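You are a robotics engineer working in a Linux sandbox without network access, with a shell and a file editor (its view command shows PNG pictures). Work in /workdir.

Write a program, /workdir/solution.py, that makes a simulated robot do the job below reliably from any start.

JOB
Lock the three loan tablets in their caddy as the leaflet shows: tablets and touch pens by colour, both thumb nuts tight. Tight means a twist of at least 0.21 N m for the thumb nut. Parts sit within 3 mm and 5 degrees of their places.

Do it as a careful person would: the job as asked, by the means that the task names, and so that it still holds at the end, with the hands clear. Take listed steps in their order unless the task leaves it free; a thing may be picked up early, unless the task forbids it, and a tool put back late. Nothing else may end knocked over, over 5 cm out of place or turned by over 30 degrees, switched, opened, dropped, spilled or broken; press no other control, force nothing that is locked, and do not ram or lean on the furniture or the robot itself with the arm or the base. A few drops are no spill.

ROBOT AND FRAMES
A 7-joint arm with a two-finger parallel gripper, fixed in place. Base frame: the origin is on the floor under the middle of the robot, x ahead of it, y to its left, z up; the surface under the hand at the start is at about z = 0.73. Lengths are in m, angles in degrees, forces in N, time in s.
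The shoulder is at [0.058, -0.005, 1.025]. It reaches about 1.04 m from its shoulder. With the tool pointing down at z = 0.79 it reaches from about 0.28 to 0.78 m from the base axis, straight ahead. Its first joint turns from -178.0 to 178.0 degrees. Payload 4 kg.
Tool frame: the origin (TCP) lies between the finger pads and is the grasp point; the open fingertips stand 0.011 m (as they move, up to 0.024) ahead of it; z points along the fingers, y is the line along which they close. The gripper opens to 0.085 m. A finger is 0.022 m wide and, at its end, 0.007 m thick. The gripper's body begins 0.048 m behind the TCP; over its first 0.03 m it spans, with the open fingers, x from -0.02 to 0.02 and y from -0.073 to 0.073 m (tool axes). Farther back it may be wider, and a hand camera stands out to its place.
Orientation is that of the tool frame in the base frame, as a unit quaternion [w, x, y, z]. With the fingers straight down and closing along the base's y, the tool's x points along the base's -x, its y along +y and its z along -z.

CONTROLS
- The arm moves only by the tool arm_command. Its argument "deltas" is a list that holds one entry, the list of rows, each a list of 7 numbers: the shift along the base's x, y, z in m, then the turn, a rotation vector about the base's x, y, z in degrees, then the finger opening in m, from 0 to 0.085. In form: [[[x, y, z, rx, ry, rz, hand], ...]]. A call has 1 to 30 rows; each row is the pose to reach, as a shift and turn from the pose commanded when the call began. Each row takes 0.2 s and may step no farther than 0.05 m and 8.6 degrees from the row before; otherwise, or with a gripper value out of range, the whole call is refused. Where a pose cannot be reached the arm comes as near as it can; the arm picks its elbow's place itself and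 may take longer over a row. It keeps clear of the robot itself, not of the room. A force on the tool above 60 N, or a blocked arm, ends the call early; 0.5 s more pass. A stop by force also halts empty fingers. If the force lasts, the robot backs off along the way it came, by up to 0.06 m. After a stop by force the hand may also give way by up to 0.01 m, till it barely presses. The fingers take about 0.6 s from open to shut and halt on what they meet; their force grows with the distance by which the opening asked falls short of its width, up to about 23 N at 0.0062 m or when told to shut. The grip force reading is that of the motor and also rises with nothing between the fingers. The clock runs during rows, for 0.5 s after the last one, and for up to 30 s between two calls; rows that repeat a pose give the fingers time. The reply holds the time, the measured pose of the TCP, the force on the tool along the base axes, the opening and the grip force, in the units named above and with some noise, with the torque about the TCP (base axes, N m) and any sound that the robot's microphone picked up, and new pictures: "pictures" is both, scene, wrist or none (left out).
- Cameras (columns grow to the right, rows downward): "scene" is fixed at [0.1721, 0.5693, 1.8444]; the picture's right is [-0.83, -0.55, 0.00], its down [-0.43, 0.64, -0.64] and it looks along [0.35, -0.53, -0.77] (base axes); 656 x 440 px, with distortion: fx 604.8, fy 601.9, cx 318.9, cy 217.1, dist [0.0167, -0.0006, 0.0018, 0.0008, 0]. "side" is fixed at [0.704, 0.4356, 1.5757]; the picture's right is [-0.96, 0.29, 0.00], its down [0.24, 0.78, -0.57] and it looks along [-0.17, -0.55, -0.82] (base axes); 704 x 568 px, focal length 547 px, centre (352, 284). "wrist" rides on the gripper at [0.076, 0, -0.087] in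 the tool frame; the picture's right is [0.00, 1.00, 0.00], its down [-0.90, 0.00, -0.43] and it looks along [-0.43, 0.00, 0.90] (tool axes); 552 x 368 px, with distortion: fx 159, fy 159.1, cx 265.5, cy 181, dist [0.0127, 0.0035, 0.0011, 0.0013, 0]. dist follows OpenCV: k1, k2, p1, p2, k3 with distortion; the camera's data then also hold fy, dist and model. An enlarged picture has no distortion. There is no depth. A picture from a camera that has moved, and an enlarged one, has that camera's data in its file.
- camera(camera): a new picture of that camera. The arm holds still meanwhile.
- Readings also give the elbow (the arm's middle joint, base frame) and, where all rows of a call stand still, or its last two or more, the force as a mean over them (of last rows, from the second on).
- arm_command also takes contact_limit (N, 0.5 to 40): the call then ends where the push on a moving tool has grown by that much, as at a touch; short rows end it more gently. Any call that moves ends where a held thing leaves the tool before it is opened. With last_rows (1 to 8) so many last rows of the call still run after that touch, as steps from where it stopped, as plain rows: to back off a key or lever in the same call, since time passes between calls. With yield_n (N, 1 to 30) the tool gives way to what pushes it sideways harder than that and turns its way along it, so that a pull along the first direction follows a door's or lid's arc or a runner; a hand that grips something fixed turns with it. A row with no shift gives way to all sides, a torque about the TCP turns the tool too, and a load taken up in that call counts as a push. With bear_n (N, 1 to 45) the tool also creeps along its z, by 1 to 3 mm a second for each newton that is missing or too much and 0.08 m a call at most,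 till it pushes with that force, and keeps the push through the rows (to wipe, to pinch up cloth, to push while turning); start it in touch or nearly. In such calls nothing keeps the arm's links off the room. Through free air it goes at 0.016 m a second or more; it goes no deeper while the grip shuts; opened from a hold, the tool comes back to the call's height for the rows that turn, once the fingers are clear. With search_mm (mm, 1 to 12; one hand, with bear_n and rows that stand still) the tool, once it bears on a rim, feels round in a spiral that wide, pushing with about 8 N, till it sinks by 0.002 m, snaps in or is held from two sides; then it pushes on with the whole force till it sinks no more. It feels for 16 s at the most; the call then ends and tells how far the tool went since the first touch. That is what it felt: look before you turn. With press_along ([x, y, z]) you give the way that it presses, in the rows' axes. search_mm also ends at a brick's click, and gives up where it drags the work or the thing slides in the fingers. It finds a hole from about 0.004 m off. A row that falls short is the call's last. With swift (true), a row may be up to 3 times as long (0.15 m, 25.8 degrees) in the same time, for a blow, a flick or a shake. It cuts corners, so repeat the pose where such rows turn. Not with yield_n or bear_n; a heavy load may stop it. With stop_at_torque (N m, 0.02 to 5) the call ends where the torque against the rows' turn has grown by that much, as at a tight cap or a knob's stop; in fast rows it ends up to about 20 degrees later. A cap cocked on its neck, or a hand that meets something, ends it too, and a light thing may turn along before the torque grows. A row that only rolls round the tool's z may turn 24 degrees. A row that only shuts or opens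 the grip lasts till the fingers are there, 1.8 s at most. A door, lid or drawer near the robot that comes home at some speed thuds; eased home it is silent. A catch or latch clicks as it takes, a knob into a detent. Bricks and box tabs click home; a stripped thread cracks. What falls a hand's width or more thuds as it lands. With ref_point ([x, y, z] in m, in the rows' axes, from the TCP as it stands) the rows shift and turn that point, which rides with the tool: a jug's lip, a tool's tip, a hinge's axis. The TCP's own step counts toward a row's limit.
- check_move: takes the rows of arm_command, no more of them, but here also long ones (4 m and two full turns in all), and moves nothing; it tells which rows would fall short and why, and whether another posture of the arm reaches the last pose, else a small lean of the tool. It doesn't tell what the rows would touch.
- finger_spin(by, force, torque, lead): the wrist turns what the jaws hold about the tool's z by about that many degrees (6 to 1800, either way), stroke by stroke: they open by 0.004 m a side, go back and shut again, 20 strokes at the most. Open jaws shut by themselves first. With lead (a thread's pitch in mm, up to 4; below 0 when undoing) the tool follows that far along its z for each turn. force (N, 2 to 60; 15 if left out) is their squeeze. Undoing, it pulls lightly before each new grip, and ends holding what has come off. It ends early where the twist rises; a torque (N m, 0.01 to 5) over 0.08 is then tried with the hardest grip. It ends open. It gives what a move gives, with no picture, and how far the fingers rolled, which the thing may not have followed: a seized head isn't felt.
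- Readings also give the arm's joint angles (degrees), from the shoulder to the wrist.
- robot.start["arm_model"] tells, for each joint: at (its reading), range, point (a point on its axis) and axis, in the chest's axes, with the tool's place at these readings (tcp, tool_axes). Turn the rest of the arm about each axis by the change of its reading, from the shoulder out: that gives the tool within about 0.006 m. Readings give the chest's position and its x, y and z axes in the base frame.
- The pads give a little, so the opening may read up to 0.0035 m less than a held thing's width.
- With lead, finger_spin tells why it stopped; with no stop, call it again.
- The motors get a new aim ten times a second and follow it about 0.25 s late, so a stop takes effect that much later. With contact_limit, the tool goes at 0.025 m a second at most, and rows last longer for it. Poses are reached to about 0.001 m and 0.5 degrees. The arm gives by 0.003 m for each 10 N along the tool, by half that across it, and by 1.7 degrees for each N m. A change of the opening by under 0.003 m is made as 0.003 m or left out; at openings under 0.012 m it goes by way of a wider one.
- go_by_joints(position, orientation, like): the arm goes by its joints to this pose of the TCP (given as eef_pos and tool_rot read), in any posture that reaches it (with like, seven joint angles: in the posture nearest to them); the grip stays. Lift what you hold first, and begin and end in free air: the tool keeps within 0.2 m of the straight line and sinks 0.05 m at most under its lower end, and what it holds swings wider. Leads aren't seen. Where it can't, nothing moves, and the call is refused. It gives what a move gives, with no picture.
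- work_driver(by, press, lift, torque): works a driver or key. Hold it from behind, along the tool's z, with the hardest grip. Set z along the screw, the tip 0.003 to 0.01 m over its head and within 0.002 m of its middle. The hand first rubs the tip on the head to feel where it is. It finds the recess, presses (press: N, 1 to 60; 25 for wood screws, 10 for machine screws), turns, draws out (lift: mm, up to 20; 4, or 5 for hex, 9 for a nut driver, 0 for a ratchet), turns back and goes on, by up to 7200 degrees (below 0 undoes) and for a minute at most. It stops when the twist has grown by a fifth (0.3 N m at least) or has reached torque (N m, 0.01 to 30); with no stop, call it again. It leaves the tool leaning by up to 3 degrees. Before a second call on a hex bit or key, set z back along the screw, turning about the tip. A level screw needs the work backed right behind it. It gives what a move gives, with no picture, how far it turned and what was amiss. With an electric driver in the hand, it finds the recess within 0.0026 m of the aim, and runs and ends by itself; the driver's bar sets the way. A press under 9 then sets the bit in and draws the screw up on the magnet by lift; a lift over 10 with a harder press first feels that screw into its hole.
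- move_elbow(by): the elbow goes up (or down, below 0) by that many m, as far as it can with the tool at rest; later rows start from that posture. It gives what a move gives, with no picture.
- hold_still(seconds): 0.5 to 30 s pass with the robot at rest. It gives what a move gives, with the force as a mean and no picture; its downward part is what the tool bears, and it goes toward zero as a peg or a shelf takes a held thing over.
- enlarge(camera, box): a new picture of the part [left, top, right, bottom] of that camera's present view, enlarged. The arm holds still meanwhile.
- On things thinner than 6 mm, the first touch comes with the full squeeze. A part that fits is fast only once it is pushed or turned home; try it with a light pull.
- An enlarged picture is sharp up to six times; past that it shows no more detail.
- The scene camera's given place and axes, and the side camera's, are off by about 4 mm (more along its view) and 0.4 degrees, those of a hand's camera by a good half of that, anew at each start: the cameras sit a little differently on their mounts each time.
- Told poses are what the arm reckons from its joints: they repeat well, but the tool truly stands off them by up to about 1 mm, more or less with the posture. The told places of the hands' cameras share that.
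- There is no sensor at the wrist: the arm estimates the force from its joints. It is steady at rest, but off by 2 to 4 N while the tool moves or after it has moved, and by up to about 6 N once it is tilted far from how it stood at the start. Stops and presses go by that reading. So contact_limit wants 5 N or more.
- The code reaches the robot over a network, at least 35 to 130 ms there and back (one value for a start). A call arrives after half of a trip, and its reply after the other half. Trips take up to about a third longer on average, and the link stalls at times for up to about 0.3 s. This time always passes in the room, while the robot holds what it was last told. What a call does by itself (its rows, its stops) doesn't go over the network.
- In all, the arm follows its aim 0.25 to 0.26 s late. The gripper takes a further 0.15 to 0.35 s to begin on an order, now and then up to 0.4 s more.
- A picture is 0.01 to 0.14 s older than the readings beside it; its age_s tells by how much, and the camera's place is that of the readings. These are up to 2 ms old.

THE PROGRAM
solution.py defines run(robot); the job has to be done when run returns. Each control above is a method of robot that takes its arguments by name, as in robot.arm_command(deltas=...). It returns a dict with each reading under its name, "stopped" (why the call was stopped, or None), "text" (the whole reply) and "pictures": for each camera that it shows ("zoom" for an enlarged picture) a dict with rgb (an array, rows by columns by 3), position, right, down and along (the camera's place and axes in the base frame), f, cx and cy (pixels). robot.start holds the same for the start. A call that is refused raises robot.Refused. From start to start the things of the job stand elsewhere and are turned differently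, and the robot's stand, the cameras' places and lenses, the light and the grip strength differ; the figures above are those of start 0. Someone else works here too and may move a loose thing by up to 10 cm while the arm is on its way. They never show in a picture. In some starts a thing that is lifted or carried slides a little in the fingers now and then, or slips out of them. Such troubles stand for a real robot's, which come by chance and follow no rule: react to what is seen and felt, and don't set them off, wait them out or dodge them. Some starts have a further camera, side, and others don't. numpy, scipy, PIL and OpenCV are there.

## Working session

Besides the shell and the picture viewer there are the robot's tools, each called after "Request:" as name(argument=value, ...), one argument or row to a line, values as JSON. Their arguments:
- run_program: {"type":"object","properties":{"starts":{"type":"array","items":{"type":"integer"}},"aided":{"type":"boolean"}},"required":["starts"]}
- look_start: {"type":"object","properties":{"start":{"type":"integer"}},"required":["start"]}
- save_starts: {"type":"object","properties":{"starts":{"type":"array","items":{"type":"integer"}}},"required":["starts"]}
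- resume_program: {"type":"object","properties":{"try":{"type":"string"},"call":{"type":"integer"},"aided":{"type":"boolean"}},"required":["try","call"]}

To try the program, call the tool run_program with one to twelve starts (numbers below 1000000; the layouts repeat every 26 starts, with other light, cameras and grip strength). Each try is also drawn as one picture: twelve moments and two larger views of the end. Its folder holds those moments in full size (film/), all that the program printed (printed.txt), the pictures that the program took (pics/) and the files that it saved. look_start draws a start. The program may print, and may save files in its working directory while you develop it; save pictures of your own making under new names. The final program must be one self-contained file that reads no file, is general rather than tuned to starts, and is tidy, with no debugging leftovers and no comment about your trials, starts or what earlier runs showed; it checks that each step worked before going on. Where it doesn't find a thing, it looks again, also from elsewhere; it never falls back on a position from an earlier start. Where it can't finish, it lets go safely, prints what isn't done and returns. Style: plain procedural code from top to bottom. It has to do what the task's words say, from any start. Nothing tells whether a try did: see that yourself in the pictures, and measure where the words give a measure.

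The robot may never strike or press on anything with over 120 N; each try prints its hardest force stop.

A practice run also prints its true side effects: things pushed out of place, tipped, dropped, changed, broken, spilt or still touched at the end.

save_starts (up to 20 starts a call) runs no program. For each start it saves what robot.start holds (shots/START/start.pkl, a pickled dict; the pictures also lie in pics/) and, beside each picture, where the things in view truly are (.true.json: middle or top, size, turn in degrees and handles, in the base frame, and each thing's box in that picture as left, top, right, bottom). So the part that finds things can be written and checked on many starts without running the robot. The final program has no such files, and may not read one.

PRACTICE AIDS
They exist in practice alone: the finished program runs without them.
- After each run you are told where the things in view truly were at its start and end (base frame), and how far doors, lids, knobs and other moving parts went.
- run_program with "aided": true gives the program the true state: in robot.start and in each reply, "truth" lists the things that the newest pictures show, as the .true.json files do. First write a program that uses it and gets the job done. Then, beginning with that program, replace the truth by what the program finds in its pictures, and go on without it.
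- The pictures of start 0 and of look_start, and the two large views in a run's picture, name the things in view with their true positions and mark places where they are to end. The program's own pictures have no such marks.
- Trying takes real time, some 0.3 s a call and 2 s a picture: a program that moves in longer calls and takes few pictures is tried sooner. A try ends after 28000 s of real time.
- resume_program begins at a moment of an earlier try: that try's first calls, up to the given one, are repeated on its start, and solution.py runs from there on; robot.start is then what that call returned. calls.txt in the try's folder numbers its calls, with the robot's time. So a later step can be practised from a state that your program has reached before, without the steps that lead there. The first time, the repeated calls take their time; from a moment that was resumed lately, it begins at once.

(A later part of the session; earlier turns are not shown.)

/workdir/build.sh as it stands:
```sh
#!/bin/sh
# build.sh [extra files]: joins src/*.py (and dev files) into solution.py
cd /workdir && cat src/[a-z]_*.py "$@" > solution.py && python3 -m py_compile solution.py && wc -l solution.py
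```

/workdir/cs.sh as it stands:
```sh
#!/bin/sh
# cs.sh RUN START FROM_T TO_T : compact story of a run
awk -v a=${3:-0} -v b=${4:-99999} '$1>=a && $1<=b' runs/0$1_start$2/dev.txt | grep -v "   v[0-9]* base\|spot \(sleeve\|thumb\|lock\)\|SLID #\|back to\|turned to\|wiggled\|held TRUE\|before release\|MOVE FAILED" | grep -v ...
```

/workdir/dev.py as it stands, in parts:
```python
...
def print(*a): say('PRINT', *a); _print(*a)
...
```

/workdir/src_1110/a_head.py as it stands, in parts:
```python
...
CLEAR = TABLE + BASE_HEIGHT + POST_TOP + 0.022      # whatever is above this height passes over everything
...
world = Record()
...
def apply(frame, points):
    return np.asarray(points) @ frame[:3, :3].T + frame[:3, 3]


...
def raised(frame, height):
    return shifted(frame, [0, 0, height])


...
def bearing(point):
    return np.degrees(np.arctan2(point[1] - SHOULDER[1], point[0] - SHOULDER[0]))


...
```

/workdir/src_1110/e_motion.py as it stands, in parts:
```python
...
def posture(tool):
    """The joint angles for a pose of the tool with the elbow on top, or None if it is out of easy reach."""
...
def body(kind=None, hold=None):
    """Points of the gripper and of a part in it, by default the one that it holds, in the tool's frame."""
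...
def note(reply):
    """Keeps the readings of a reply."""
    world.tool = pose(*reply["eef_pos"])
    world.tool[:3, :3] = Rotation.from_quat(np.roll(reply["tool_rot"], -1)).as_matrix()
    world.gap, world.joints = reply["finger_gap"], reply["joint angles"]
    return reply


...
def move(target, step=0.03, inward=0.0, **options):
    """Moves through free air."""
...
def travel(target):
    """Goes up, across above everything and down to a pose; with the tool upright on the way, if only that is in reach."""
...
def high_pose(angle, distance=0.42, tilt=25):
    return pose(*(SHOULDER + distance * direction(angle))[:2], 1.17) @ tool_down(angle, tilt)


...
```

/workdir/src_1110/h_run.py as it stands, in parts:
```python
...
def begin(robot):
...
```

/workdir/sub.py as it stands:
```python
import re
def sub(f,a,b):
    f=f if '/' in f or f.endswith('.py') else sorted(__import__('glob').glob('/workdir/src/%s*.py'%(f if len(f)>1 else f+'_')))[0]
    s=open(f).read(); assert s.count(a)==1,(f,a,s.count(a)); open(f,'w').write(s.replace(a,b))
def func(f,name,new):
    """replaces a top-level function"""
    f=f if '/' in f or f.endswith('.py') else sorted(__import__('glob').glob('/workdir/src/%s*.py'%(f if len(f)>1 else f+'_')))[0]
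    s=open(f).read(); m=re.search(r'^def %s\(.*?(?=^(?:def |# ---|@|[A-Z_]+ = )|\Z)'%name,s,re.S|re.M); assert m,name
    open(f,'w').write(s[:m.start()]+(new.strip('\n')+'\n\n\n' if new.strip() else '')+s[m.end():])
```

Request:
run_program(
  starts=[111,137,163,189,215,109,135,161,126,129],
)

```text
start 111: the program ran to its end; ended at 8 s after 6 calls; force stops 0; side effects: none; picture: runs/061_start111/film.png
truly, at the start (base frame, m): caddy base middle [0.706, 0.265, 0.815], turned -36.0 degrees; loan tablet middle [0.511, 0.486, 0.803], turned -45.0 degrees; loan tablet middle [0.488, 0.509, 0.803], turned -45.0 degrees; loan tablet middle [0.465, 0.532, 0.803], turned -45.0 degrees; divider middle [0.442, 0.555, 0.776], turned -45.0 degrees; divider middle [0.423, 0.574, 0.776], turned -45.0 degrees; divider middle [0.404, 0.593, 0.776], turned -45.0 degrees; divider middle [0.385, 0.612, 0.776], turned -45.0 degrees; touch pen middle [0.361, 0.672, 0.789], turned -45.0 degrees; touch pen middle [0.389, 0.7, 0.789], turned -45.0 degrees; touch pen middle [0.417, 0.728, 0.789], turned -45.0 degrees; lock bar middle [0.616, 0.415, 0.736], turned 38.0 degrees; spacer sleeve middle [0.377, 0.435, 0.748], turned -61.0 degrees; spacer sleeve middle [0.413, 0.388, 0.748], turned 16.0 degrees; thumb nut middle [0.535, 0.167, 0.737], turned -76.0 degrees; thumb nut middle [0.461, 0.319, 0.737], turned -165.0 degrees
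truly, at the end (base frame, m): caddy base middle [0.706, 0.265, 0.815], turned -36.0 degrees; loan tablet middle [0.511, 0.486, 0.803], turned -45.0 degrees; loan tablet middle [0.488, 0.509, 0.803], turned -45.0 degrees; loan tablet middle [0.465, 0.532, 0.803], turned -45.0 degrees; divider middle [0.442, 0.555, 0.776], turned -45.0 degrees; divider middle [0.423, 0.574, 0.776], turned -45.0 degrees; divider middle [0.404, 0.593, 0.776], turned -45.0 degrees; divider middle [0.385, 0.612, 0.776], turned -45.0 degrees; touch pen middle [0.361, 0.672, 0.789], turned -45.0 degrees; touch pen middle [0.389, 0.7, 0.789], turned -45.0 degrees; touch pen middle [0.417, 0.728, 0.789], turned -45.0 degrees; lock bar middle [0.616, 0.415, 0.736], turned 38.0 degrees; spacer sleeve middle [0.377, 0.435, 0.748], turned -61.0 degrees; spacer sleeve middle [0.413, 0.388, 0.748], turned 16.0 degrees; thumb nut middle [0.535, 0.167, 0.737], turned -76.0 degrees; thumb nut middle [0.461, 0.319, 0.737], turned -165.0 degrees
[0.032 0.459 1.028] [92.3, 21.6, -1.4, 82.8, 0.5, 75.5, 86.1]
[0.032 0.459 1.028] [92.3, 21.6, -1.4, 82.8, 0.5, 75.5, 86.1]
refused it found no way there; nothing moved [94.  7.  0. 77.  0. 86. -0.]
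moved [61.1, 10.5, -40.6, 75.4, 8.0, 86.7, -6.8]
refused it found no way there; nothing moved [94. 13.  0. 70.  0. 87. -0.]
refused it found no way there; nothing moved [94.  7.  0. 77.  0. 86. -0.]

start 137: the program ran to its end; ended at 10 s after 6 calls; force stops 0; side effects: none; picture: runs/061_start137/film.png
truly, at the start (base frame, m): caddy base middle [0.706, 0.265, 0.815], turned -36.0 degrees; loan tablet middle [0.511, 0.486, 0.803], turned -45.0 degrees; loan tablet middle [0.488, 0.509, 0.803], turned -45.0 degrees; loan tablet middle [0.465, 0.532, 0.803], turned -45.0 degrees; divider middle [0.442, 0.555, 0.776], turned -45.0 degrees; divider middle [0.423, 0.574, 0.776], turned -45.0 degrees; divider middle [0.404, 0.593, 0.776], turned -45.0 degrees; divider middle [0.385, 0.612, 0.776], turned -45.0 degrees; touch pen middle [0.361, 0.672, 0.789], turned -45.0 degrees; touch pen middle [0.389, 0.7, 0.789], turned -45.0 degrees; touch pen middle [0.417, 0.728, 0.789], turned -45.0 degrees; lock bar middle [0.616, 0.415, 0.736], turned 38.0 degrees; spacer sleeve middle [0.377, 0.435, 0.748], turned -61.0 degrees; spacer sleeve middle [0.413, 0.388, 0.748], turned 16.0 degrees; thumb nut middle [0.535, 0.167, 0.737], turned -76.0 degrees; thumb nut middle [0.461, 0.319, 0.737], turned -165.0 degrees
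truly, at the end (base frame, m): caddy base middle [0.706, 0.265, 0.815], turned -36.0 degrees; loan tablet middle [0.511, 0.486, 0.803], turned -45.0 degrees; loan tablet middle [0.488, 0.509, 0.803], turned -45.0 degrees; loan tablet middle [0.465, 0.532, 0.803], turned -45.0 degrees; divider middle [0.442, 0.555, 0.776], turned -45.0 degrees; divider middle [0.423, 0.574, 0.776], turned -45.0 degrees; divider middle [0.404, 0.593, 0.776], turned -45.0 degrees; divider middle [0.385, 0.612, 0.776], turned -45.0 degrees; touch pen middle [0.361, 0.672, 0.789], turned -45.0 degrees; touch pen middle [0.389, 0.7, 0.789], turned -45.0 degrees; touch pen middle [0.417, 0.728, 0.789], turned -45.0 degrees; lock bar middle [0.616, 0.415, 0.736], turned 38.0 degrees; spacer sleeve middle [0.377, 0.435, 0.748], turned -61.0 degrees; spacer sleeve middle [0.413, 0.388, 0.748], turned 16.0 degrees; thumb nut middle [0.535, 0.167, 0.737], turned -76.0 degrees; thumb nut middle [0.461, 0.319, 0.737], turned -165.0 degrees
[0.125 0.442 1.076] [85.1, 18.6, 5.3, 78.3, -1.8, 83.1, 100.2]
[0.125 0.442 1.076] [85.1, 18.6, 5.3, 78.3, -1.8, 83.1, 100.2]
refused it found no way there; nothing moved [82.  7.  0. 77.  0. 86. -0.]
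moved [64.9, 8.4, -20.1, 75.9, 3.5, 86.4, -2.9]
ok [79.5, 13.2, -2.9, 69.5, 0.9, 87.5, -0.7] [82. 13.  0. 70.  0. 87. -0.] 10.1
refused it found no way there; nothing moved [82.  7.  0. 77.  0. 86. -0.]

start 163: the program ran to its end; ended at 9 s after 3 calls; force stops 0; side effects: none; picture: runs/061_start163/film.png
truly, at the start (base frame, m): caddy base middle [0.706, 0.265, 0.815], turned -36.0 degrees; loan tablet middle [0.511, 0.486, 0.803], turned -45.0 degrees; loan tablet middle [0.488, 0.509, 0.803], turned -45.0 degrees; loan tablet middle [0.465, 0.532, 0.803], turned -45.0 degrees; divider middle [0.442, 0.555, 0.776], turned -45.0 degrees; divider middle [0.423, 0.574, 0.776], turned -45.0 degrees; divider middle [0.404, 0.593, 0.776], turned -45.0 degrees; divider middle [0.385, 0.612, 0.776], turned -45.0 degrees; touch pen middle [0.361, 0.672, 0.789], turned -45.0 degrees; touch pen middle [0.389, 0.7, 0.789], turned -45.0 degrees; touch pen middle [0.417, 0.728, 0.789], turned -45.0 degrees; lock bar middle [0.615, 0.415, 0.736], turned 38.0 degrees; spacer sleeve middle [0.377, 0.435, 0.748], turned -61.0 degrees; spacer sleeve middle [0.413, 0.389, 0.748], turned 16.0 degrees; thumb nut middle [0.535, 0.167, 0.737], turned -76.0 degrees; thumb nut middle [0.461, 0.319, 0.737], turned -165.0 degrees
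truly, at the end (base frame, m): caddy base middle [0.706, 0.265, 0.815], turned -36.0 degrees; loan tablet middle [0.511, 0.486, 0.803], turned -45.0 degrees; loan tablet middle [0.488, 0.509, 0.803], turned -45.0 degrees; loan tablet middle [0.465, 0.532, 0.803], turned -45.0 degrees; divider middle [0.442, 0.555, 0.776], turned -45.0 degrees; divider middle [0.423, 0.574, 0.776], turned -45.0 degrees; divider middle [0.404, 0.593, 0.776], turned -45.0 degrees; divider middle [0.385, 0.612, 0.776], turned -45.0 degrees; touch pen middle [0.361, 0.672, 0.789], turned -45.0 degrees; touch pen middle [0.389, 0.7, 0.789], turned -45.0 degrees; touch pen middle [0.417, 0.728, 0.789], turned -45.0 degrees; lock bar middle [0.615, 0.415, 0.736], turned 38.0 degrees; spacer sleeve middle [0.377, 0.435, 0.748], turned -61.0 degrees; spacer sleeve middle [0.413, 0.389, 0.748], turned 16.0 degrees; thumb nut middle [0.535, 0.167, 0.737], turned -76.0 degrees; thumb nut middle [0.461, 0.319, 0.737], turned -165.0 degrees
[0.439 0.128 0.978] [-15.6, 23.1, -47.4, 99.2, 18.6, 65.7, 142.9]
[0.439 0.129 0.992] [-16.0, 22.1, -47.9, 97.5, 17.6, 68.1, 143.7]
ok [16.0, 7.4, -3.3, 76.6, 0.6, 86.0, -0.3] [19.  7.  0. 77.  0. 86. -0.] 9.2

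start 189: the program ran to its end; ended at 9 s after 3 calls; force stops 0; side effects: none; picture: runs/061_start189/film.png
truly, at the start (base frame, m): caddy base middle [0.706, 0.265, 0.815], turned -36.0 degrees; loan tablet middle [0.511, 0.486, 0.803], turned -45.0 degrees; loan tablet middle [0.488, 0.509, 0.803], turned -45.0 degrees; loan tablet middle [0.465, 0.532, 0.803], turned -45.0 degrees; divider middle [0.442, 0.555, 0.776], turned -45.0 degrees; divider middle [0.423, 0.574, 0.776], turned -45.0 degrees; divider middle [0.404, 0.593, 0.776], turned -45.0 degrees; divider middle [0.385, 0.612, 0.776], turned -45.0 degrees; touch pen middle [0.361, 0.672, 0.789], turned -45.0 degrees; touch pen middle [0.389, 0.7, 0.789], turned -45.0 degrees; touch pen middle [0.417, 0.728, 0.789], turned -45.0 degrees; lock bar middle [0.616, 0.415, 0.736], turned 38.0 degrees; spacer sleeve middle [0.377, 0.435, 0.748], turned -61.0 degrees; spacer sleeve middle [0.413, 0.388, 0.748], turned 16.0 degrees; thumb nut middle [0.535, 0.167, 0.737], turned -76.0 degrees; thumb nut middle [0.461, 0.319, 0.737], turned -165.0 degrees
truly, at the end (base frame, m): caddy base middle [0.706, 0.265, 0.815], turned -36.0 degrees; loan tablet middle [0.511, 0.486, 0.803], turned -45.0 degrees; loan tablet middle [0.488, 0.509, 0.803], turned -45.0 degrees; loan tablet middle [0.465, 0.532, 0.803], turned -45.0 degrees; divider middle [0.442, 0.555, 0.776], turned -45.0 degrees; divider middle [0.423, 0.574, 0.776], turned -45.0 degrees; divider middle [0.404, 0.593, 0.776], turned -45.0 degrees; divider middle [0.385, 0.612, 0.776], turned -45.0 degrees; touch pen middle [0.361, 0.672, 0.789], turned -45.0 degrees; touch pen middle [0.389, 0.7, 0.789], turned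 -45.0 degrees; touch pen middle [0.417, 0.728, 0.789], turned -45.0 degrees; lock bar middle [0.616, 0.415, 0.736], turned 38.0 degrees; spacer sleeve middle [0.377, 0.435, 0.748], turned -61.0 degrees; spacer sleeve middle [0.413, 0.388, 0.748], turned 16.0 degrees; thumb nut middle [0.535, 0.167, 0.737], turned -76.0 degrees; thumb nut middle [0.461, 0.319, 0.737], turned -165.0 degrees
[0.528 0.128 1.003] [-13.7, 34.5, -50.4, 79.6, 26.5, 78.1, 142.9]
[0.528 0.128 1.003] [-13.7, 34.5, -50.4, 79.6, 26.5, 78.1, 142.9]
ok [14.4, 7.3, -0.6, 76.8, -0.2, 85.9, 0.5] [15.  7.  0. 77.  0. 86. -0.] 9.1

start 215: the program ran to its end; ended at 9 s after 3 calls; force stops 0; side effects: none; picture: runs/061_start215/film.png
truly, at the start (base frame, m): caddy base middle [0.706, 0.265, 0.815], turned -36.0 degrees; loan tablet middle [0.511, 0.486, 0.803], turned -45.0 degrees; loan tablet middle [0.488, 0.509, 0.803], turned -45.0 degrees; loan tablet middle [0.465, 0.532, 0.803], turned -45.0 degrees; divider middle [0.442, 0.555, 0.776], turned -45.0 degrees; divider middle [0.423, 0.574, 0.776], turned -45.0 degrees; divider middle [0.404, 0.593, 0.776], turned -45.0 degrees; divider middle [0.385, 0.612, 0.776], turned -45.0 degrees; touch pen middle [0.361, 0.672, 0.789], turned -45.0 degrees; touch pen middle [0.389, 0.7, 0.789], turned -45.0 degrees; touch pen middle [0.417, 0.728, 0.789], turned -45.0 degrees; lock bar middle [0.616, 0.415, 0.736], turned 38.0 degrees; spacer sleeve middle [0.377, 0.435, 0.748], turned -61.0 degrees; spacer sleeve middle [0.413, 0.388, 0.748], turned 16.0 degrees; thumb nut middle [0.535, 0.167, 0.737], turned -76.0 degrees; thumb nut middle [0.461, 0.319, 0.737], turned -165.0 degrees
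truly, at the end (base frame, m): caddy base middle [0.706, 0.265, 0.815], turned -36.0 degrees; loan tablet middle [0.511, 0.486, 0.803], turned -45.0 degrees; loan tablet middle [0.488, 0.509, 0.803], turned -45.0 degrees; loan tablet middle [0.465, 0.532, 0.803], turned -45.0 degrees; divider middle [0.442, 0.555, 0.776], turned -45.0 degrees; divider middle [0.423, 0.574, 0.776], turned -45.0 degrees; divider middle [0.404, 0.593, 0.776], turned -45.0 degrees; divider middle [0.385, 0.612, 0.776], turned -45.0 degrees; touch pen middle [0.361, 0.672, 0.789], turned -45.0 degrees; touch pen middle [0.389, 0.7, 0.789], turned -45.0 degrees; touch pen middle [0.417, 0.728, 0.789], turned -45.0 degrees; lock bar middle [0.616, 0.415, 0.736], turned 38.0 degrees; spacer sleeve middle [0.377, 0.435, 0.748], turned -61.0 degrees; spacer sleeve middle [0.413, 0.388, 0.748], turned 16.0 degrees; thumb nut middle [0.535, 0.167, 0.737], turned -76.0 degrees; thumb nut middle [0.461, 0.319, 0.737], turned -165.0 degrees
[0.452 0.301 1.057] [34.2, 25.9, -5.3, 71.0, 2.3, 83.2, 140.8]
[0.452 0.301 1.057] [34.2, 25.9, -5.3, 71.0, 2.3, 83.2, 140.8]
ok [38.5, 7.1, 1.4, 77.0, -0.3, 85.8, 0.5] [38.  7.  0. 77.  0. 86. -0.] 9.1

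start 109: the program ran to its end; ended at 9 s after 3 calls; force stops 0; side effects: none; picture: runs/061_start109/film.png
truly, at the start (base frame, m): caddy base middle [0.67, -0.181, 0.815], turned -96.0 degrees; loan tablet middle [0.655, 0.133, 0.803], turned -90.0 degrees; loan tablet middle [0.655, 0.165, 0.803], turned -90.0 degrees; loan tablet middle [0.655, 0.198, 0.803], turned -90.0 degrees; divider middle [0.655, 0.23, 0.776], turned -90.0 degrees; divider middle [0.655, 0.257, 0.776], turned -90.0 degrees; divider middle [0.655, 0.284, 0.776], turned -90.0 degrees; divider middle [0.655, 0.311, 0.776], turned -90.0 degrees; touch pen middle [0.68, 0.37, 0.789], turned -90.0 degrees; touch pen middle [0.72, 0.37, 0.789], turned -90.0 degrees; touch pen middle [0.76, 0.37, 0.789], turned -90.0 degrees; lock bar middle [0.634, -0.015, 0.736], turned 6.0 degrees; spacer sleeve middle [0.419, 0.176, 0.748], turned 153.0 degrees; spacer sleeve middle [0.469, 0.157, 0.748], turned 76.0 degrees; thumb nut middle [0.542, 0.07, 0.737], turned -138.0 degrees; thumb nut middle [0.616, 0.091, 0.737], turned -73.0 degrees
truly, at the end (base frame, m): caddy base middle [0.67, -0.181, 0.815], turned -96.0 degrees; loan tablet middle [0.655, 0.133, 0.803], turned -90.0 degrees; loan tablet middle [0.655, 0.165, 0.803], turned -90.0 degrees; loan tablet middle [0.655, 0.198, 0.803], turned -90.0 degrees; divider middle [0.655, 0.23, 0.776], turned -90.0 degrees; divider middle [0.655, 0.257, 0.776], turned -90.0 degrees; divider middle [0.655, 0.284, 0.776], turned -90.0 degrees; divider middle [0.655, 0.311, 0.776], turned -90.0 degrees; touch pen middle [0.68, 0.37, 0.789], turned -90.0 degrees; touch pen middle [0.72, 0.37, 0.789], turned -90.0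 degrees; touch pen middle [0.76, 0.37, 0.789], turned -90.0 degrees; lock bar middle [0.634, -0.015, 0.736], turned 6.0 degrees; spacer sleeve middle [0.419, 0.176, 0.748], turned 153.0 degrees; spacer sleeve middle [0.469, 0.157, 0.748], turned 76.0 degrees; thumb nut middle [0.542, 0.07, 0.737], turned -138.0 degrees; thumb nut middle [0.616, 0.091, 0.737], turned -73.0 degrees
[0.325 0.342 1.069] [51.6, 16.9, -0.7, 82.1, 0.2, 81.0, 127.7]
[0.325 0.342 1.069] [51.6, 16.9, -0.7, 82.1, 0.2, 81.0, 127.7]
ok [52.9, 7.2, 0.8, 76.8, 0.1, 85.9, 0.3] [52.  7.  0. 77.  0. 86. -0.] 8.6

start 135: the program ran to its end; ended at 10 s after 3 calls; force stops 0; side effects: none; picture: runs/061_start135/film.png
truly, at the start (base frame, m): caddy base middle [0.67, -0.181, 0.815], turned -96.0 degrees; loan tablet middle [0.655, 0.133, 0.803], turned -90.0 degrees; loan tablet middle [0.655, 0.165, 0.803], turned -90.0 degrees; loan tablet middle [0.655, 0.198, 0.803], turned -90.0 degrees; divider middle [0.655, 0.23, 0.776], turned -90.0 degrees; divider middle [0.655, 0.257, 0.776], turned -90.0 degrees; divider middle [0.655, 0.284, 0.776], turned -90.0 degrees; divider middle [0.655, 0.311, 0.776], turned -90.0 degrees; touch pen middle [0.68, 0.37, 0.789], turned -90.0 degrees; touch pen middle [0.72, 0.37, 0.789], turned -90.0 degrees; touch pen middle [0.76, 0.37, 0.789], turned -90.0 degrees; lock bar middle [0.634, -0.015, 0.736], turned 6.0 degrees; spacer sleeve middle [0.419, 0.176, 0.748], turned 153.0 degrees; spacer sleeve middle [0.469, 0.157, 0.748], turned 76.0 degrees; thumb nut middle [0.542, 0.07, 0.737], turned -138.0 degrees; thumb nut middle [0.616, 0.091, 0.737], turned -73.0 degrees
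truly, at the end (base frame, m): caddy base middle [0.67, -0.181, 0.815], turned -96.0 degrees; loan tablet middle [0.655, 0.133, 0.803], turned -90.0 degrees; loan tablet middle [0.655, 0.165, 0.803], turned -90.0 degrees; loan tablet middle [0.655, 0.198, 0.803], turned -90.0 degrees; divider middle [0.655, 0.23, 0.776], turned -90.0 degrees; divider middle [0.655, 0.257, 0.776], turned -90.0 degrees; divider middle [0.655, 0.284, 0.776], turned -90.0 degrees; divider middle [0.655, 0.311, 0.776], turned -90.0 degrees; touch pen middle [0.68, 0.37, 0.789], turned -90.0 degrees; touch pen middle [0.72, 0.37, 0.789], turned -90.0 degrees; touch pen middle [0.76, 0.37, 0.789], turned -90.0 degrees; lock bar middle [0.634, -0.015, 0.736], turned 6.0 degrees; spacer sleeve middle [0.419, 0.176, 0.748], turned 153.0 degrees; spacer sleeve middle [0.469, 0.157, 0.748], turned 76.0 degrees; thumb nut middle [0.542, 0.07, 0.737], turned -138.0 degrees; thumb nut middle [0.616, 0.091, 0.737], turned -73.0 degrees
[0.543 0.018 0.989] [-28.5, 36.2, -53.5, 81.7, 29.2, 76.6, 153.7]
[0.544 0.018 0.992] [-28.5, 36.0, -53.5, 81.2, 29.0, 77.1, 153.9]
ok [1.3, 7.5, -1.1, 76.5, 0.4, 86.1, 0.1] [ 2.  7.  0. 77.  0. 86. -0.] 9.7

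start 161: the program ran to its end; ended at 9 s after 3 calls; force stops 0; side effects: none; picture: runs/061_start161/film.png
truly, at the start (base frame, m): caddy base middle [0.67, -0.181, 0.815], turned -96.0 degrees; loan tablet middle [0.655, 0.133, 0.803], turned -90.0 degrees; loan tablet middle [0.655, 0.165, 0.803], turned -90.0 degrees; loan tablet middle [0.655, 0.198, 0.803], turned -90.0 degrees; divider middle [0.655, 0.23, 0.776], turned -90.0 degrees; divider middle [0.655, 0.257, 0.776], turned -90.0 degrees; divider middle [0.655, 0.284, 0.776], turned -90.0 degrees; divider middle [0.655, 0.311, 0.776], turned -90.0 degrees; touch pen middle [0.68, 0.37, 0.789], turned -90.0 degrees; touch pen middle [0.72, 0.37, 0.789], turned -90.0 degrees; touch pen middle [0.76, 0.37, 0.789], turned -90.0 degrees; lock bar middle [0.634, -0.015, 0.736], turned 6.0 degrees; spacer sleeve middle [0.419, 0.176, 0.748], turned 153.0 degrees; spacer sleeve middle [0.469, 0.157, 0.748], turned 76.0 degrees; thumb nut middle [0.542, 0.07, 0.737], turned -138.0 degrees; thumb nut middle [0.616, 0.091, 0.737], turned -73.0 degrees
truly, at the end (base frame, m): caddy base middle [0.67, -0.181, 0.815], turned -96.0 degrees; loan tablet middle [0.655, 0.133, 0.803], turned -90.0 degrees; loan tablet middle [0.655, 0.165, 0.803], turned -90.0 degrees; loan tablet middle [0.655, 0.198, 0.803], turned -90.0 degrees; divider middle [0.655, 0.23, 0.776], turned -90.0 degrees; divider middle [0.655, 0.257, 0.776], turned -90.0 degrees; divider middle [0.655, 0.284, 0.776], turned -90.0 degrees; divider middle [0.655, 0.311, 0.776], turned -90.0 degrees; touch pen middle [0.68, 0.37, 0.789], turned -90.0 degrees; touch pen middle [0.72, 0.37, 0.789], turned -90.0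 degrees; touch pen middle [0.76, 0.37, 0.789], turned -90.0 degrees; lock bar middle [0.634, -0.015, 0.736], turned 6.0 degrees; spacer sleeve middle [0.419, 0.176, 0.748], turned 153.0 degrees; spacer sleeve middle [0.469, 0.157, 0.748], turned 76.0 degrees; thumb nut middle [0.542, 0.07, 0.737], turned -138.0 degrees; thumb nut middle [0.616, 0.091, 0.737], turned -73.0 degrees
[0.395 0.373 0.976] [47.6, 29.3, -0.4, 80.7, 0.2, 70.1, 132.0]
[0.394 0.373 0.992] [47.5, 28.5, -0.7, 78.8, 0.3, 72.8, 131.9]
ok [49.5, 7.2, 2.1, 76.8, -0.6, 86.0, 1.0] [48.  7.  0. 77.  0. 86.  0.] 8.7

start 126: the program ran to its end; ended at 9 s after 3 calls; force stops 0; side effects: none; picture: runs/061_start126/film.png
truly, at the start (base frame, m): caddy base middle [0.591, -0.489, 0.815], turned -93.0 degrees; loan tablet middle [0.605, -0.217, 0.803], turned -90.0 degrees; loan tablet middle [0.605, -0.185, 0.803], turned -90.0 degrees; loan tablet middle [0.605, -0.152, 0.803], turned -90.0 degrees; divider middle [0.605, -0.12, 0.776], turned -90.0 degrees; divider middle [0.605, -0.093, 0.776], turned -90.0 degrees; divider middle [0.605, -0.066, 0.776], turned -90.0 degrees; divider middle [0.605, -0.039, 0.776], turned -90.0 degrees; touch pen middle [0.63, 0.02, 0.789], turned -90.0 degrees; touch pen middle [0.67, 0.02, 0.789], turned -90.0 degrees; touch pen middle [0.71, 0.02, 0.789], turned -90.0 degrees; lock bar middle [0.643, -0.349, 0.736], turned -180.0 degrees; spacer sleeve middle [0.772, -0.056, 0.748], turned -27.0 degrees; spacer sleeve middle [0.747, -0.097, 0.748], turned -163.0 degrees; thumb nut middle [0.371, -0.42, 0.737], turned 27.0 degrees; thumb nut middle [0.442, -0.324, 0.737], turned -81.0 degrees
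truly, at the end (base frame, m): caddy base middle [0.591, -0.489, 0.815], turned -93.0 degrees; loan tablet middle [0.605, -0.217, 0.803], turned -90.0 degrees; loan tablet middle [0.605, -0.185, 0.803], turned -90.0 degrees; loan tablet middle [0.605, -0.152, 0.803], turned -90.0 degrees; divider middle [0.605, -0.12, 0.776], turned -90.0 degrees; divider middle [0.605, -0.093, 0.776], turned -90.0 degrees; divider middle [0.605, -0.066, 0.776], turned -90.0 degrees; divider middle [0.605, -0.039, 0.776], turned -90.0 degrees; touch pen middle [0.63, 0.02, 0.789], turned -90.0 degrees; touch pen middle [0.67, 0.02, 0.789], turned -90.0 degrees; touch pen middle [0.71, 0.02, 0.789], turned -90.0 degrees; lock bar middle [0.643, -0.349, 0.736], turned -180.0 degrees; spacer sleeve middle [0.772, -0.056, 0.748], turned -27.0 degrees; spacer sleeve middle [0.747, -0.097, 0.748], turned -163.0 degrees; thumb nut middle [0.371, -0.42, 0.737], turned 27.0 degrees; thumb nut middle [0.442, -0.324, 0.737], turned -81.0 degrees
[ 0.348 -0.328  0.999] [-47.5, 19.7, 1.9, 91.2, -0.7, 69.1, -130.5]
[ 0.348 -0.328  0.999] [-47.5, 19.7, 1.9, 91.2, -0.7, 69.1, -130.5]
ok [-52.3, 7.5, -4.0, 76.6, 0.5, 85.9, -0.4] [-49.   7.   0.  77.   0.  86.  -0.] 8.6

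start 129: the program ran to its end; ended at 9 s after 3 calls; force stops 0; side effects: none; picture: runs/061_start129/film.png
truly, at the start (base frame, m): caddy base middle [0.647, -0.187, 0.815], turned -90.0 degrees; loan tablet middle [0.655, 0.083, 0.803], turned -90.0 degrees; loan tablet middle [0.655, 0.115, 0.803], turned -90.0 degrees; loan tablet middle [0.655, 0.148, 0.803], turned -90.0 degrees; divider middle [0.655, 0.18, 0.776], turned -90.0 degrees; divider middle [0.655, 0.207, 0.776], turned -90.0 degrees; divider middle [0.655, 0.234, 0.776], turned -90.0 degrees; divider middle [0.655, 0.261, 0.776], turned -90.0 degrees; touch pen middle [0.68, 0.32, 0.789], turned -90.0 degrees; touch pen middle [0.72, 0.32, 0.789], turned -90.0 degrees; touch pen middle [0.76, 0.32, 0.789], turned -90.0 degrees; lock bar middle [0.41, -0.054, 0.736], turned 80.0 degrees; spacer sleeve middle [0.72, 0.006, 0.748], turned -81.0 degrees; spacer sleeve middle [0.813, 0.165, 0.748], turned -37.0 degrees; thumb nut middle [0.555, 0.018, 0.737], turned 5.0 degrees; thumb nut middle [0.58, -0.046, 0.737], turned 98.0 degrees
truly, at the end (base frame, m): caddy base middle [0.647, -0.187, 0.815], turned -90.0 degrees; loan tablet middle [0.655, 0.083, 0.803], turned -90.0 degrees; loan tablet middle [0.655, 0.115, 0.803], turned -90.0 degrees; loan tablet middle [0.655, 0.148, 0.803], turned -90.0 degrees; divider middle [0.655, 0.18, 0.776], turned -90.0 degrees; divider middle [0.655, 0.207, 0.776], turned -90.0 degrees; divider middle [0.655, 0.234, 0.776], turned -90.0 degrees; divider middle [0.655, 0.261, 0.776], turned -90.0 degrees; touch pen middle [0.68, 0.32, 0.789], turned -90.0 degrees; touch pen middle [0.72, 0.32, 0.789], turned -90.0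 degrees; touch pen middle [0.76, 0.32, 0.789], turned -90.0 degrees; lock bar middle [0.41, -0.054, 0.736], turned 80.0 degrees; spacer sleeve middle [0.72, 0.006, 0.748], turned -81.0 degrees; spacer sleeve middle [0.813, 0.165, 0.748], turned -37.0 degrees; thumb nut middle [0.555, 0.018, 0.737], turned 5.0 degrees; thumb nut middle [0.58, -0.046, 0.737], turned 98.0 degrees
[0.44  0.012 1.054] [124.9, -40.9, 80.4, 95.3, 40.3, 92.2, 134.3]
[0.44  0.012 1.054] [124.9, -40.9, 80.4, 95.3, 40.3, 92.2, 134.3]
ok [1.8, 7.5, 0.0, 76.4, 0.1, 86.3, 0.3] [ 2.  7.  0. 77.  0. 86. -0.] 8.8
```

View /workdir/runs/061_start111/film.png

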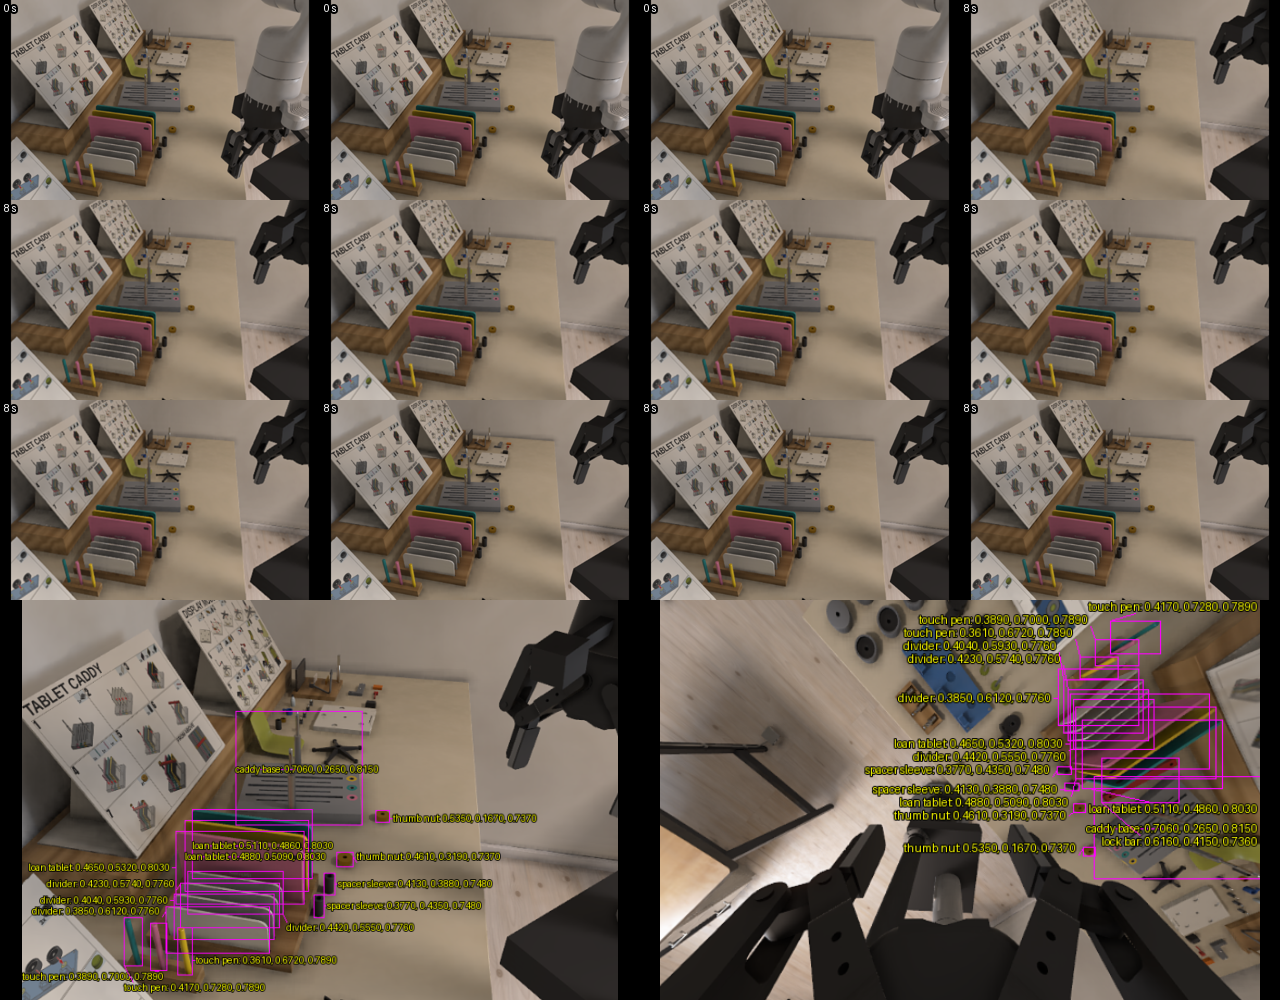

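```bash
cd /workdir && cp -r src src_1200 && python3 - <<'E'
from sub import *
func('e_','straighten_arm','''
def straighten_arm():
    """Brings the empty hand high up, with the elbow on top and the wrist in the middle of its range."""
    with suppress(Setback):
        move(raised(world.aim, np.clip(1.1 - world.aim[2, 3], 0, CLEAR + 0.06 - apply(world.aim, body())[:, 2].min()).clip(0)))
    for limit, distance in ((60, 0.42), (40, 0.46), (20, 0.38)):
        target = high_pose(np.clip(bearing(world.tool[:3, 3]), -limit, limit), distance, 10)
        orientation = np.roll(Rotation.from_matrix(target[:3, :3]).as_quat(), 1)
        try:
            note(world.robot.go_by_joints(position=target[:3, 3].tolist(), orientation=orientation.tolist(), like=posture(target)))
            world.aim = world.tool
            return
        except world.robot.Refused:
            with suppress(Setback):
                travel(target)
''')
E
cat > xgo.py <<'E'

def run(robot):
    begin(robot)
    print(np.round(world.tool[:3,3],3), world.joints)
    straighten_arm()
    print(np.round(world.tool[:3,3],3), world.joints)
E
sh build.sh xgo.py; sh cs.sh 060 107 0 3000 200 | tail -30
```

```text
1879 solution.pyawk: fatal: cannot open file `runs/0060_start107/dev.txt' for reading: No such file or directory
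```

Request:
run_program(
  starts=[111,137,18,114],
  aided=true,
)

```text
start 111: the program ran to its end; ended at 6 s after 3 calls; force stops 0; side effects: none; picture: runs/062_start111/film.png
truly, at the start (base frame, m): caddy base middle [0.706, 0.265, 0.815], turned -36.0 degrees; loan tablet middle [0.511, 0.486, 0.803], turned -45.0 degrees; loan tablet middle [0.488, 0.509, 0.803], turned -45.0 degrees; loan tablet middle [0.465, 0.532, 0.803], turned -45.0 degrees; divider middle [0.442, 0.555, 0.776], turned -45.0 degrees; divider middle [0.423, 0.574, 0.776], turned -45.0 degrees; divider middle [0.404, 0.593, 0.776], turned -45.0 degrees; divider middle [0.385, 0.612, 0.776], turned -45.0 degrees; touch pen middle [0.361, 0.672, 0.789], turned -45.0 degrees; touch pen middle [0.389, 0.7, 0.789], turned -45.0 degrees; touch pen middle [0.417, 0.728, 0.789], turned -45.0 degrees; lock bar middle [0.616, 0.415, 0.736], turned 38.0 degrees; spacer sleeve middle [0.377, 0.435, 0.748], turned -61.0 degrees; spacer sleeve middle [0.413, 0.388, 0.748], turned 16.0 degrees; thumb nut middle [0.535, 0.167, 0.737], turned -76.0 degrees; thumb nut middle [0.461, 0.319, 0.737], turned -165.0 degrees
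truly, at the end (base frame, m): caddy base middle [0.706, 0.265, 0.815], turned -36.0 degrees; loan tablet middle [0.511, 0.486, 0.803], turned -45.0 degrees; loan tablet middle [0.488, 0.509, 0.803], turned -45.0 degrees; loan tablet middle [0.465, 0.532, 0.803], turned -45.0 degrees; divider middle [0.442, 0.555, 0.776], turned -45.0 degrees; divider middle [0.423, 0.574, 0.776], turned -45.0 degrees; divider middle [0.404, 0.593, 0.776], turned -45.0 degrees; divider middle [0.385, 0.612, 0.776], turned -45.0 degrees; touch pen middle [0.361, 0.672, 0.789], turned -45.0 degrees; touch pen middle [0.389, 0.7, 0.789], turned -45.0 degrees; touch pen middle [0.417, 0.728, 0.789], turned -45.0 degrees; lock bar middle [0.616, 0.415, 0.736], turned 38.0 degrees; spacer sleeve middle [0.377, 0.435, 0.748], turned -61.0 degrees; spacer sleeve middle [0.413, 0.388, 0.748], turned 16.0 degrees; thumb nut middle [0.535, 0.167, 0.737], turned -76.0 degrees; thumb nut middle [0.461, 0.319, 0.737], turned -165.0 degrees
[0.032 0.459 1.028] [92.3, 21.6, -1.4, 82.8, 0.5, 75.5, 86.1]
[0.27  0.364 1.17 ] [64.2, 7.3, 5.2, 76.7, -0.7, 86.2, 1.1]

start 137: the program ran to its end; ended at 7 s after 3 calls; force stops 0; side effects: none; picture: runs/062_start137/film.png
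truly, at the start (base frame, m): caddy base middle [0.706, 0.265, 0.815], turned -36.0 degrees; loan tablet middle [0.511, 0.486, 0.803], turned -45.0 degrees; loan tablet middle [0.488, 0.509, 0.803], turned -45.0 degrees; loan tablet middle [0.465, 0.532, 0.803], turned -45.0 degrees; divider middle [0.442, 0.555, 0.776], turned -45.0 degrees; divider middle [0.423, 0.574, 0.776], turned -45.0 degrees; divider middle [0.404, 0.593, 0.776], turned -45.0 degrees; divider middle [0.385, 0.612, 0.776], turned -45.0 degrees; touch pen middle [0.361, 0.672, 0.789], turned -45.0 degrees; touch pen middle [0.389, 0.7, 0.789], turned -45.0 degrees; touch pen middle [0.417, 0.728, 0.789], turned -45.0 degrees; lock bar middle [0.616, 0.415, 0.736], turned 38.0 degrees; spacer sleeve middle [0.377, 0.435, 0.748], turned -61.0 degrees; spacer sleeve middle [0.413, 0.388, 0.748], turned 16.0 degrees; thumb nut middle [0.535, 0.167, 0.737], turned -76.0 degrees; thumb nut middle [0.461, 0.319, 0.737], turned -165.0 degrees
truly, at the end (base frame, m): caddy base middle [0.706, 0.265, 0.815], turned -36.0 degrees; loan tablet middle [0.511, 0.486, 0.803], turned -45.0 degrees; loan tablet middle [0.488, 0.509, 0.803], turned -45.0 degrees; loan tablet middle [0.465, 0.532, 0.803], turned -45.0 degrees; divider middle [0.442, 0.555, 0.776], turned -45.0 degrees; divider middle [0.423, 0.574, 0.776], turned -45.0 degrees; divider middle [0.404, 0.593, 0.776], turned -45.0 degrees; divider middle [0.385, 0.612, 0.776], turned -45.0 degrees; touch pen middle [0.361, 0.672, 0.789], turned -45.0 degrees; touch pen middle [0.389, 0.7, 0.789], turned -45.0 degrees; touch pen middle [0.417, 0.728, 0.789], turned -45.0 degrees; lock bar middle [0.616, 0.415, 0.736], turned 38.0 degrees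; spacer sleeve middle [0.377, 0.435, 0.748], turned -61.0 degrees; spacer sleeve middle [0.413, 0.388, 0.748], turned 16.0 degrees; thumb nut middle [0.535, 0.167, 0.737], turned -76.0 degrees; thumb nut middle [0.461, 0.319, 0.737], turned -165.0 degrees
[0.125 0.442 1.076] [85.1, 18.6, 5.3, 78.3, -1.8, 83.1, 100.2]
[0.27  0.364 1.17 ] [63.8, 7.2, 4.7, 76.9, -0.7, 85.9, 1.1]

start 18: the program ran to its end; ended at 7 s after 3 calls; force stops 0; side effects: none; picture: runs/062_start18/film.png
truly, at the start (base frame, m): caddy base middle [0.267, -0.657, 0.815], turned -130.0 degrees; loan tablet middle [0.487, -0.44, 0.803], turned -135.0 degrees; loan tablet middle [0.51, -0.417, 0.803], turned -135.0 degrees; loan tablet middle [0.532, -0.394, 0.803], turned -135.0 degrees; divider middle [0.555, -0.371, 0.776], turned -135.0 degrees; divider middle [0.574, -0.352, 0.776], turned -135.0 degrees; divider middle [0.594, -0.333, 0.776], turned -135.0 degrees; divider middle [0.613, -0.314, 0.776], turned -135.0 degrees; touch pen middle [0.672, -0.29, 0.789], turned -135.0 degrees; touch pen middle [0.7, -0.318, 0.789], turned -135.0 degrees; touch pen middle [0.728, -0.346, 0.789], turned -135.0 degrees; lock bar middle [0.332, -0.502, 0.736], turned -50.0 degrees; spacer sleeve middle [0.675, -0.476, 0.748], turned 174.0 degrees; spacer sleeve middle [0.768, -0.484, 0.748], turned -100.0 degrees; thumb nut middle [0.218, -0.335, 0.737], turned -102.0 degrees; thumb nut middle [0.445, -0.528, 0.737], turned -124.0 degrees
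truly, at the end (base frame, m): caddy base middle [0.267, -0.657, 0.815], turned -130.0 degrees; loan tablet middle [0.487, -0.44, 0.803], turned -135.0 degrees; loan tablet middle [0.51, -0.417, 0.803], turned -135.0 degrees; loan tablet middle [0.532, -0.394, 0.803], turned -135.0 degrees; divider middle [0.555, -0.371, 0.776], turned -135.0 degrees; divider middle [0.574, -0.352, 0.776], turned -135.0 degrees; divider middle [0.594, -0.333, 0.776], turned -135.0 degrees; divider middle [0.613, -0.314, 0.776], turned -135.0 degrees; touch pen middle [0.672, -0.29, 0.789], turned -135.0 degrees; touch pen middle [0.7, -0.318, 0.789], turned -135.0 degrees; touch pen middle [0.728, -0.346, 0.789], turned -135.0 degrees; lock bar middle [0.332, -0.502, 0.736], turned -50.0 degrees; spacer sleeve middle [0.675, -0.476, 0.748], turned 174.0 degrees; spacer sleeve middle [0.768, -0.484, 0.748], turned -100.0 degrees; thumb nut middle [0.218, -0.335, 0.737], turned -102.0 degrees; thumb nut middle [0.445, -0.528, 0.737], turned -124.0 degrees
[ 0.161 -0.434  0.99 ] [-76.3, 21.4, 1.2, 90.4, -0.4, 68.2, -102.5]
[ 0.27  -0.363  1.17 ] [-62.7, 7.3, -2.9, 76.8, 0.3, 85.9, -0.3]

start 114: the program ran to its end; ended at 10 s after 3 calls; force stops 0; side effects: none; picture: runs/062_start114/film.png
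truly, at the start (base frame, m): caddy base middle [0.68, 0.25, 0.815], turned -66.0 degrees; loan tablet middle [0.511, 0.486, 0.803], turned -45.0 degrees; loan tablet middle [0.488, 0.509, 0.803], turned -45.0 degrees; loan tablet middle [0.465, 0.532, 0.803], turned -45.0 degrees; divider middle [0.442, 0.555, 0.776], turned -45.0 degrees; divider middle [0.423, 0.574, 0.776], turned -45.0 degrees; divider middle [0.404, 0.593, 0.776], turned -45.0 degrees; divider middle [0.385, 0.612, 0.776], turned -45.0 degrees; touch pen middle [0.361, 0.672, 0.789], turned -45.0 degrees; touch pen middle [0.389, 0.7, 0.789], turned -45.0 degrees; touch pen middle [0.417, 0.728, 0.789], turned -45.0 degrees; lock bar middle [0.585, 0.416, 0.736], turned 47.0 degrees; spacer sleeve middle [0.356, 0.399, 0.748], turned -151.0 degrees; spacer sleeve middle [0.328, 0.446, 0.748], turned 137.0 degrees; thumb nut middle [0.39, 0.244, 0.737], turned 142.0 degrees; thumb nut middle [0.514, 0.426, 0.737], turned 55.0 degrees
truly, at the end (base frame, m): caddy base middle [0.68, 0.25, 0.815], turned -66.0 degrees; loan tablet middle [0.511, 0.486, 0.803], turned -45.0 degrees; loan tablet middle [0.488, 0.509, 0.803], turned -45.0 degrees; loan tablet middle [0.465, 0.532, 0.803], turned -45.0 degrees; divider middle [0.442, 0.555, 0.776], turned -45.0 degrees; divider middle [0.423, 0.574, 0.776], turned -45.0 degrees; divider middle [0.404, 0.593, 0.776], turned -45.0 degrees; divider middle [0.385, 0.612, 0.776], turned -45.0 degrees; touch pen middle [0.361, 0.672, 0.789], turned -45.0 degrees; touch pen middle [0.389, 0.7, 0.789], turned -45.0 degrees; touch pen middle [0.417, 0.728, 0.789], turned -45.0 degrees; lock bar middle [0.585, 0.416, 0.736], turned 47.0 degrees; spacer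 sleeve middle [0.356, 0.399, 0.748], turned -151.0 degrees; spacer sleeve middle [0.328, 0.446, 0.748], turned 137.0 degrees; thumb nut middle [0.39, 0.244, 0.737], turned 142.0 degrees; thumb nut middle [0.514, 0.426, 0.737], turned 55.0 degrees
[0.506 0.053 1.018] [-27.6, 30.4, -55.4, 84.9, 25.2, 77.9, 150.6]
[0.477 0.049 1.17 ] [4.0, 7.4, -3.0, 76.6, 0.4, 85.9, -0.2]
```

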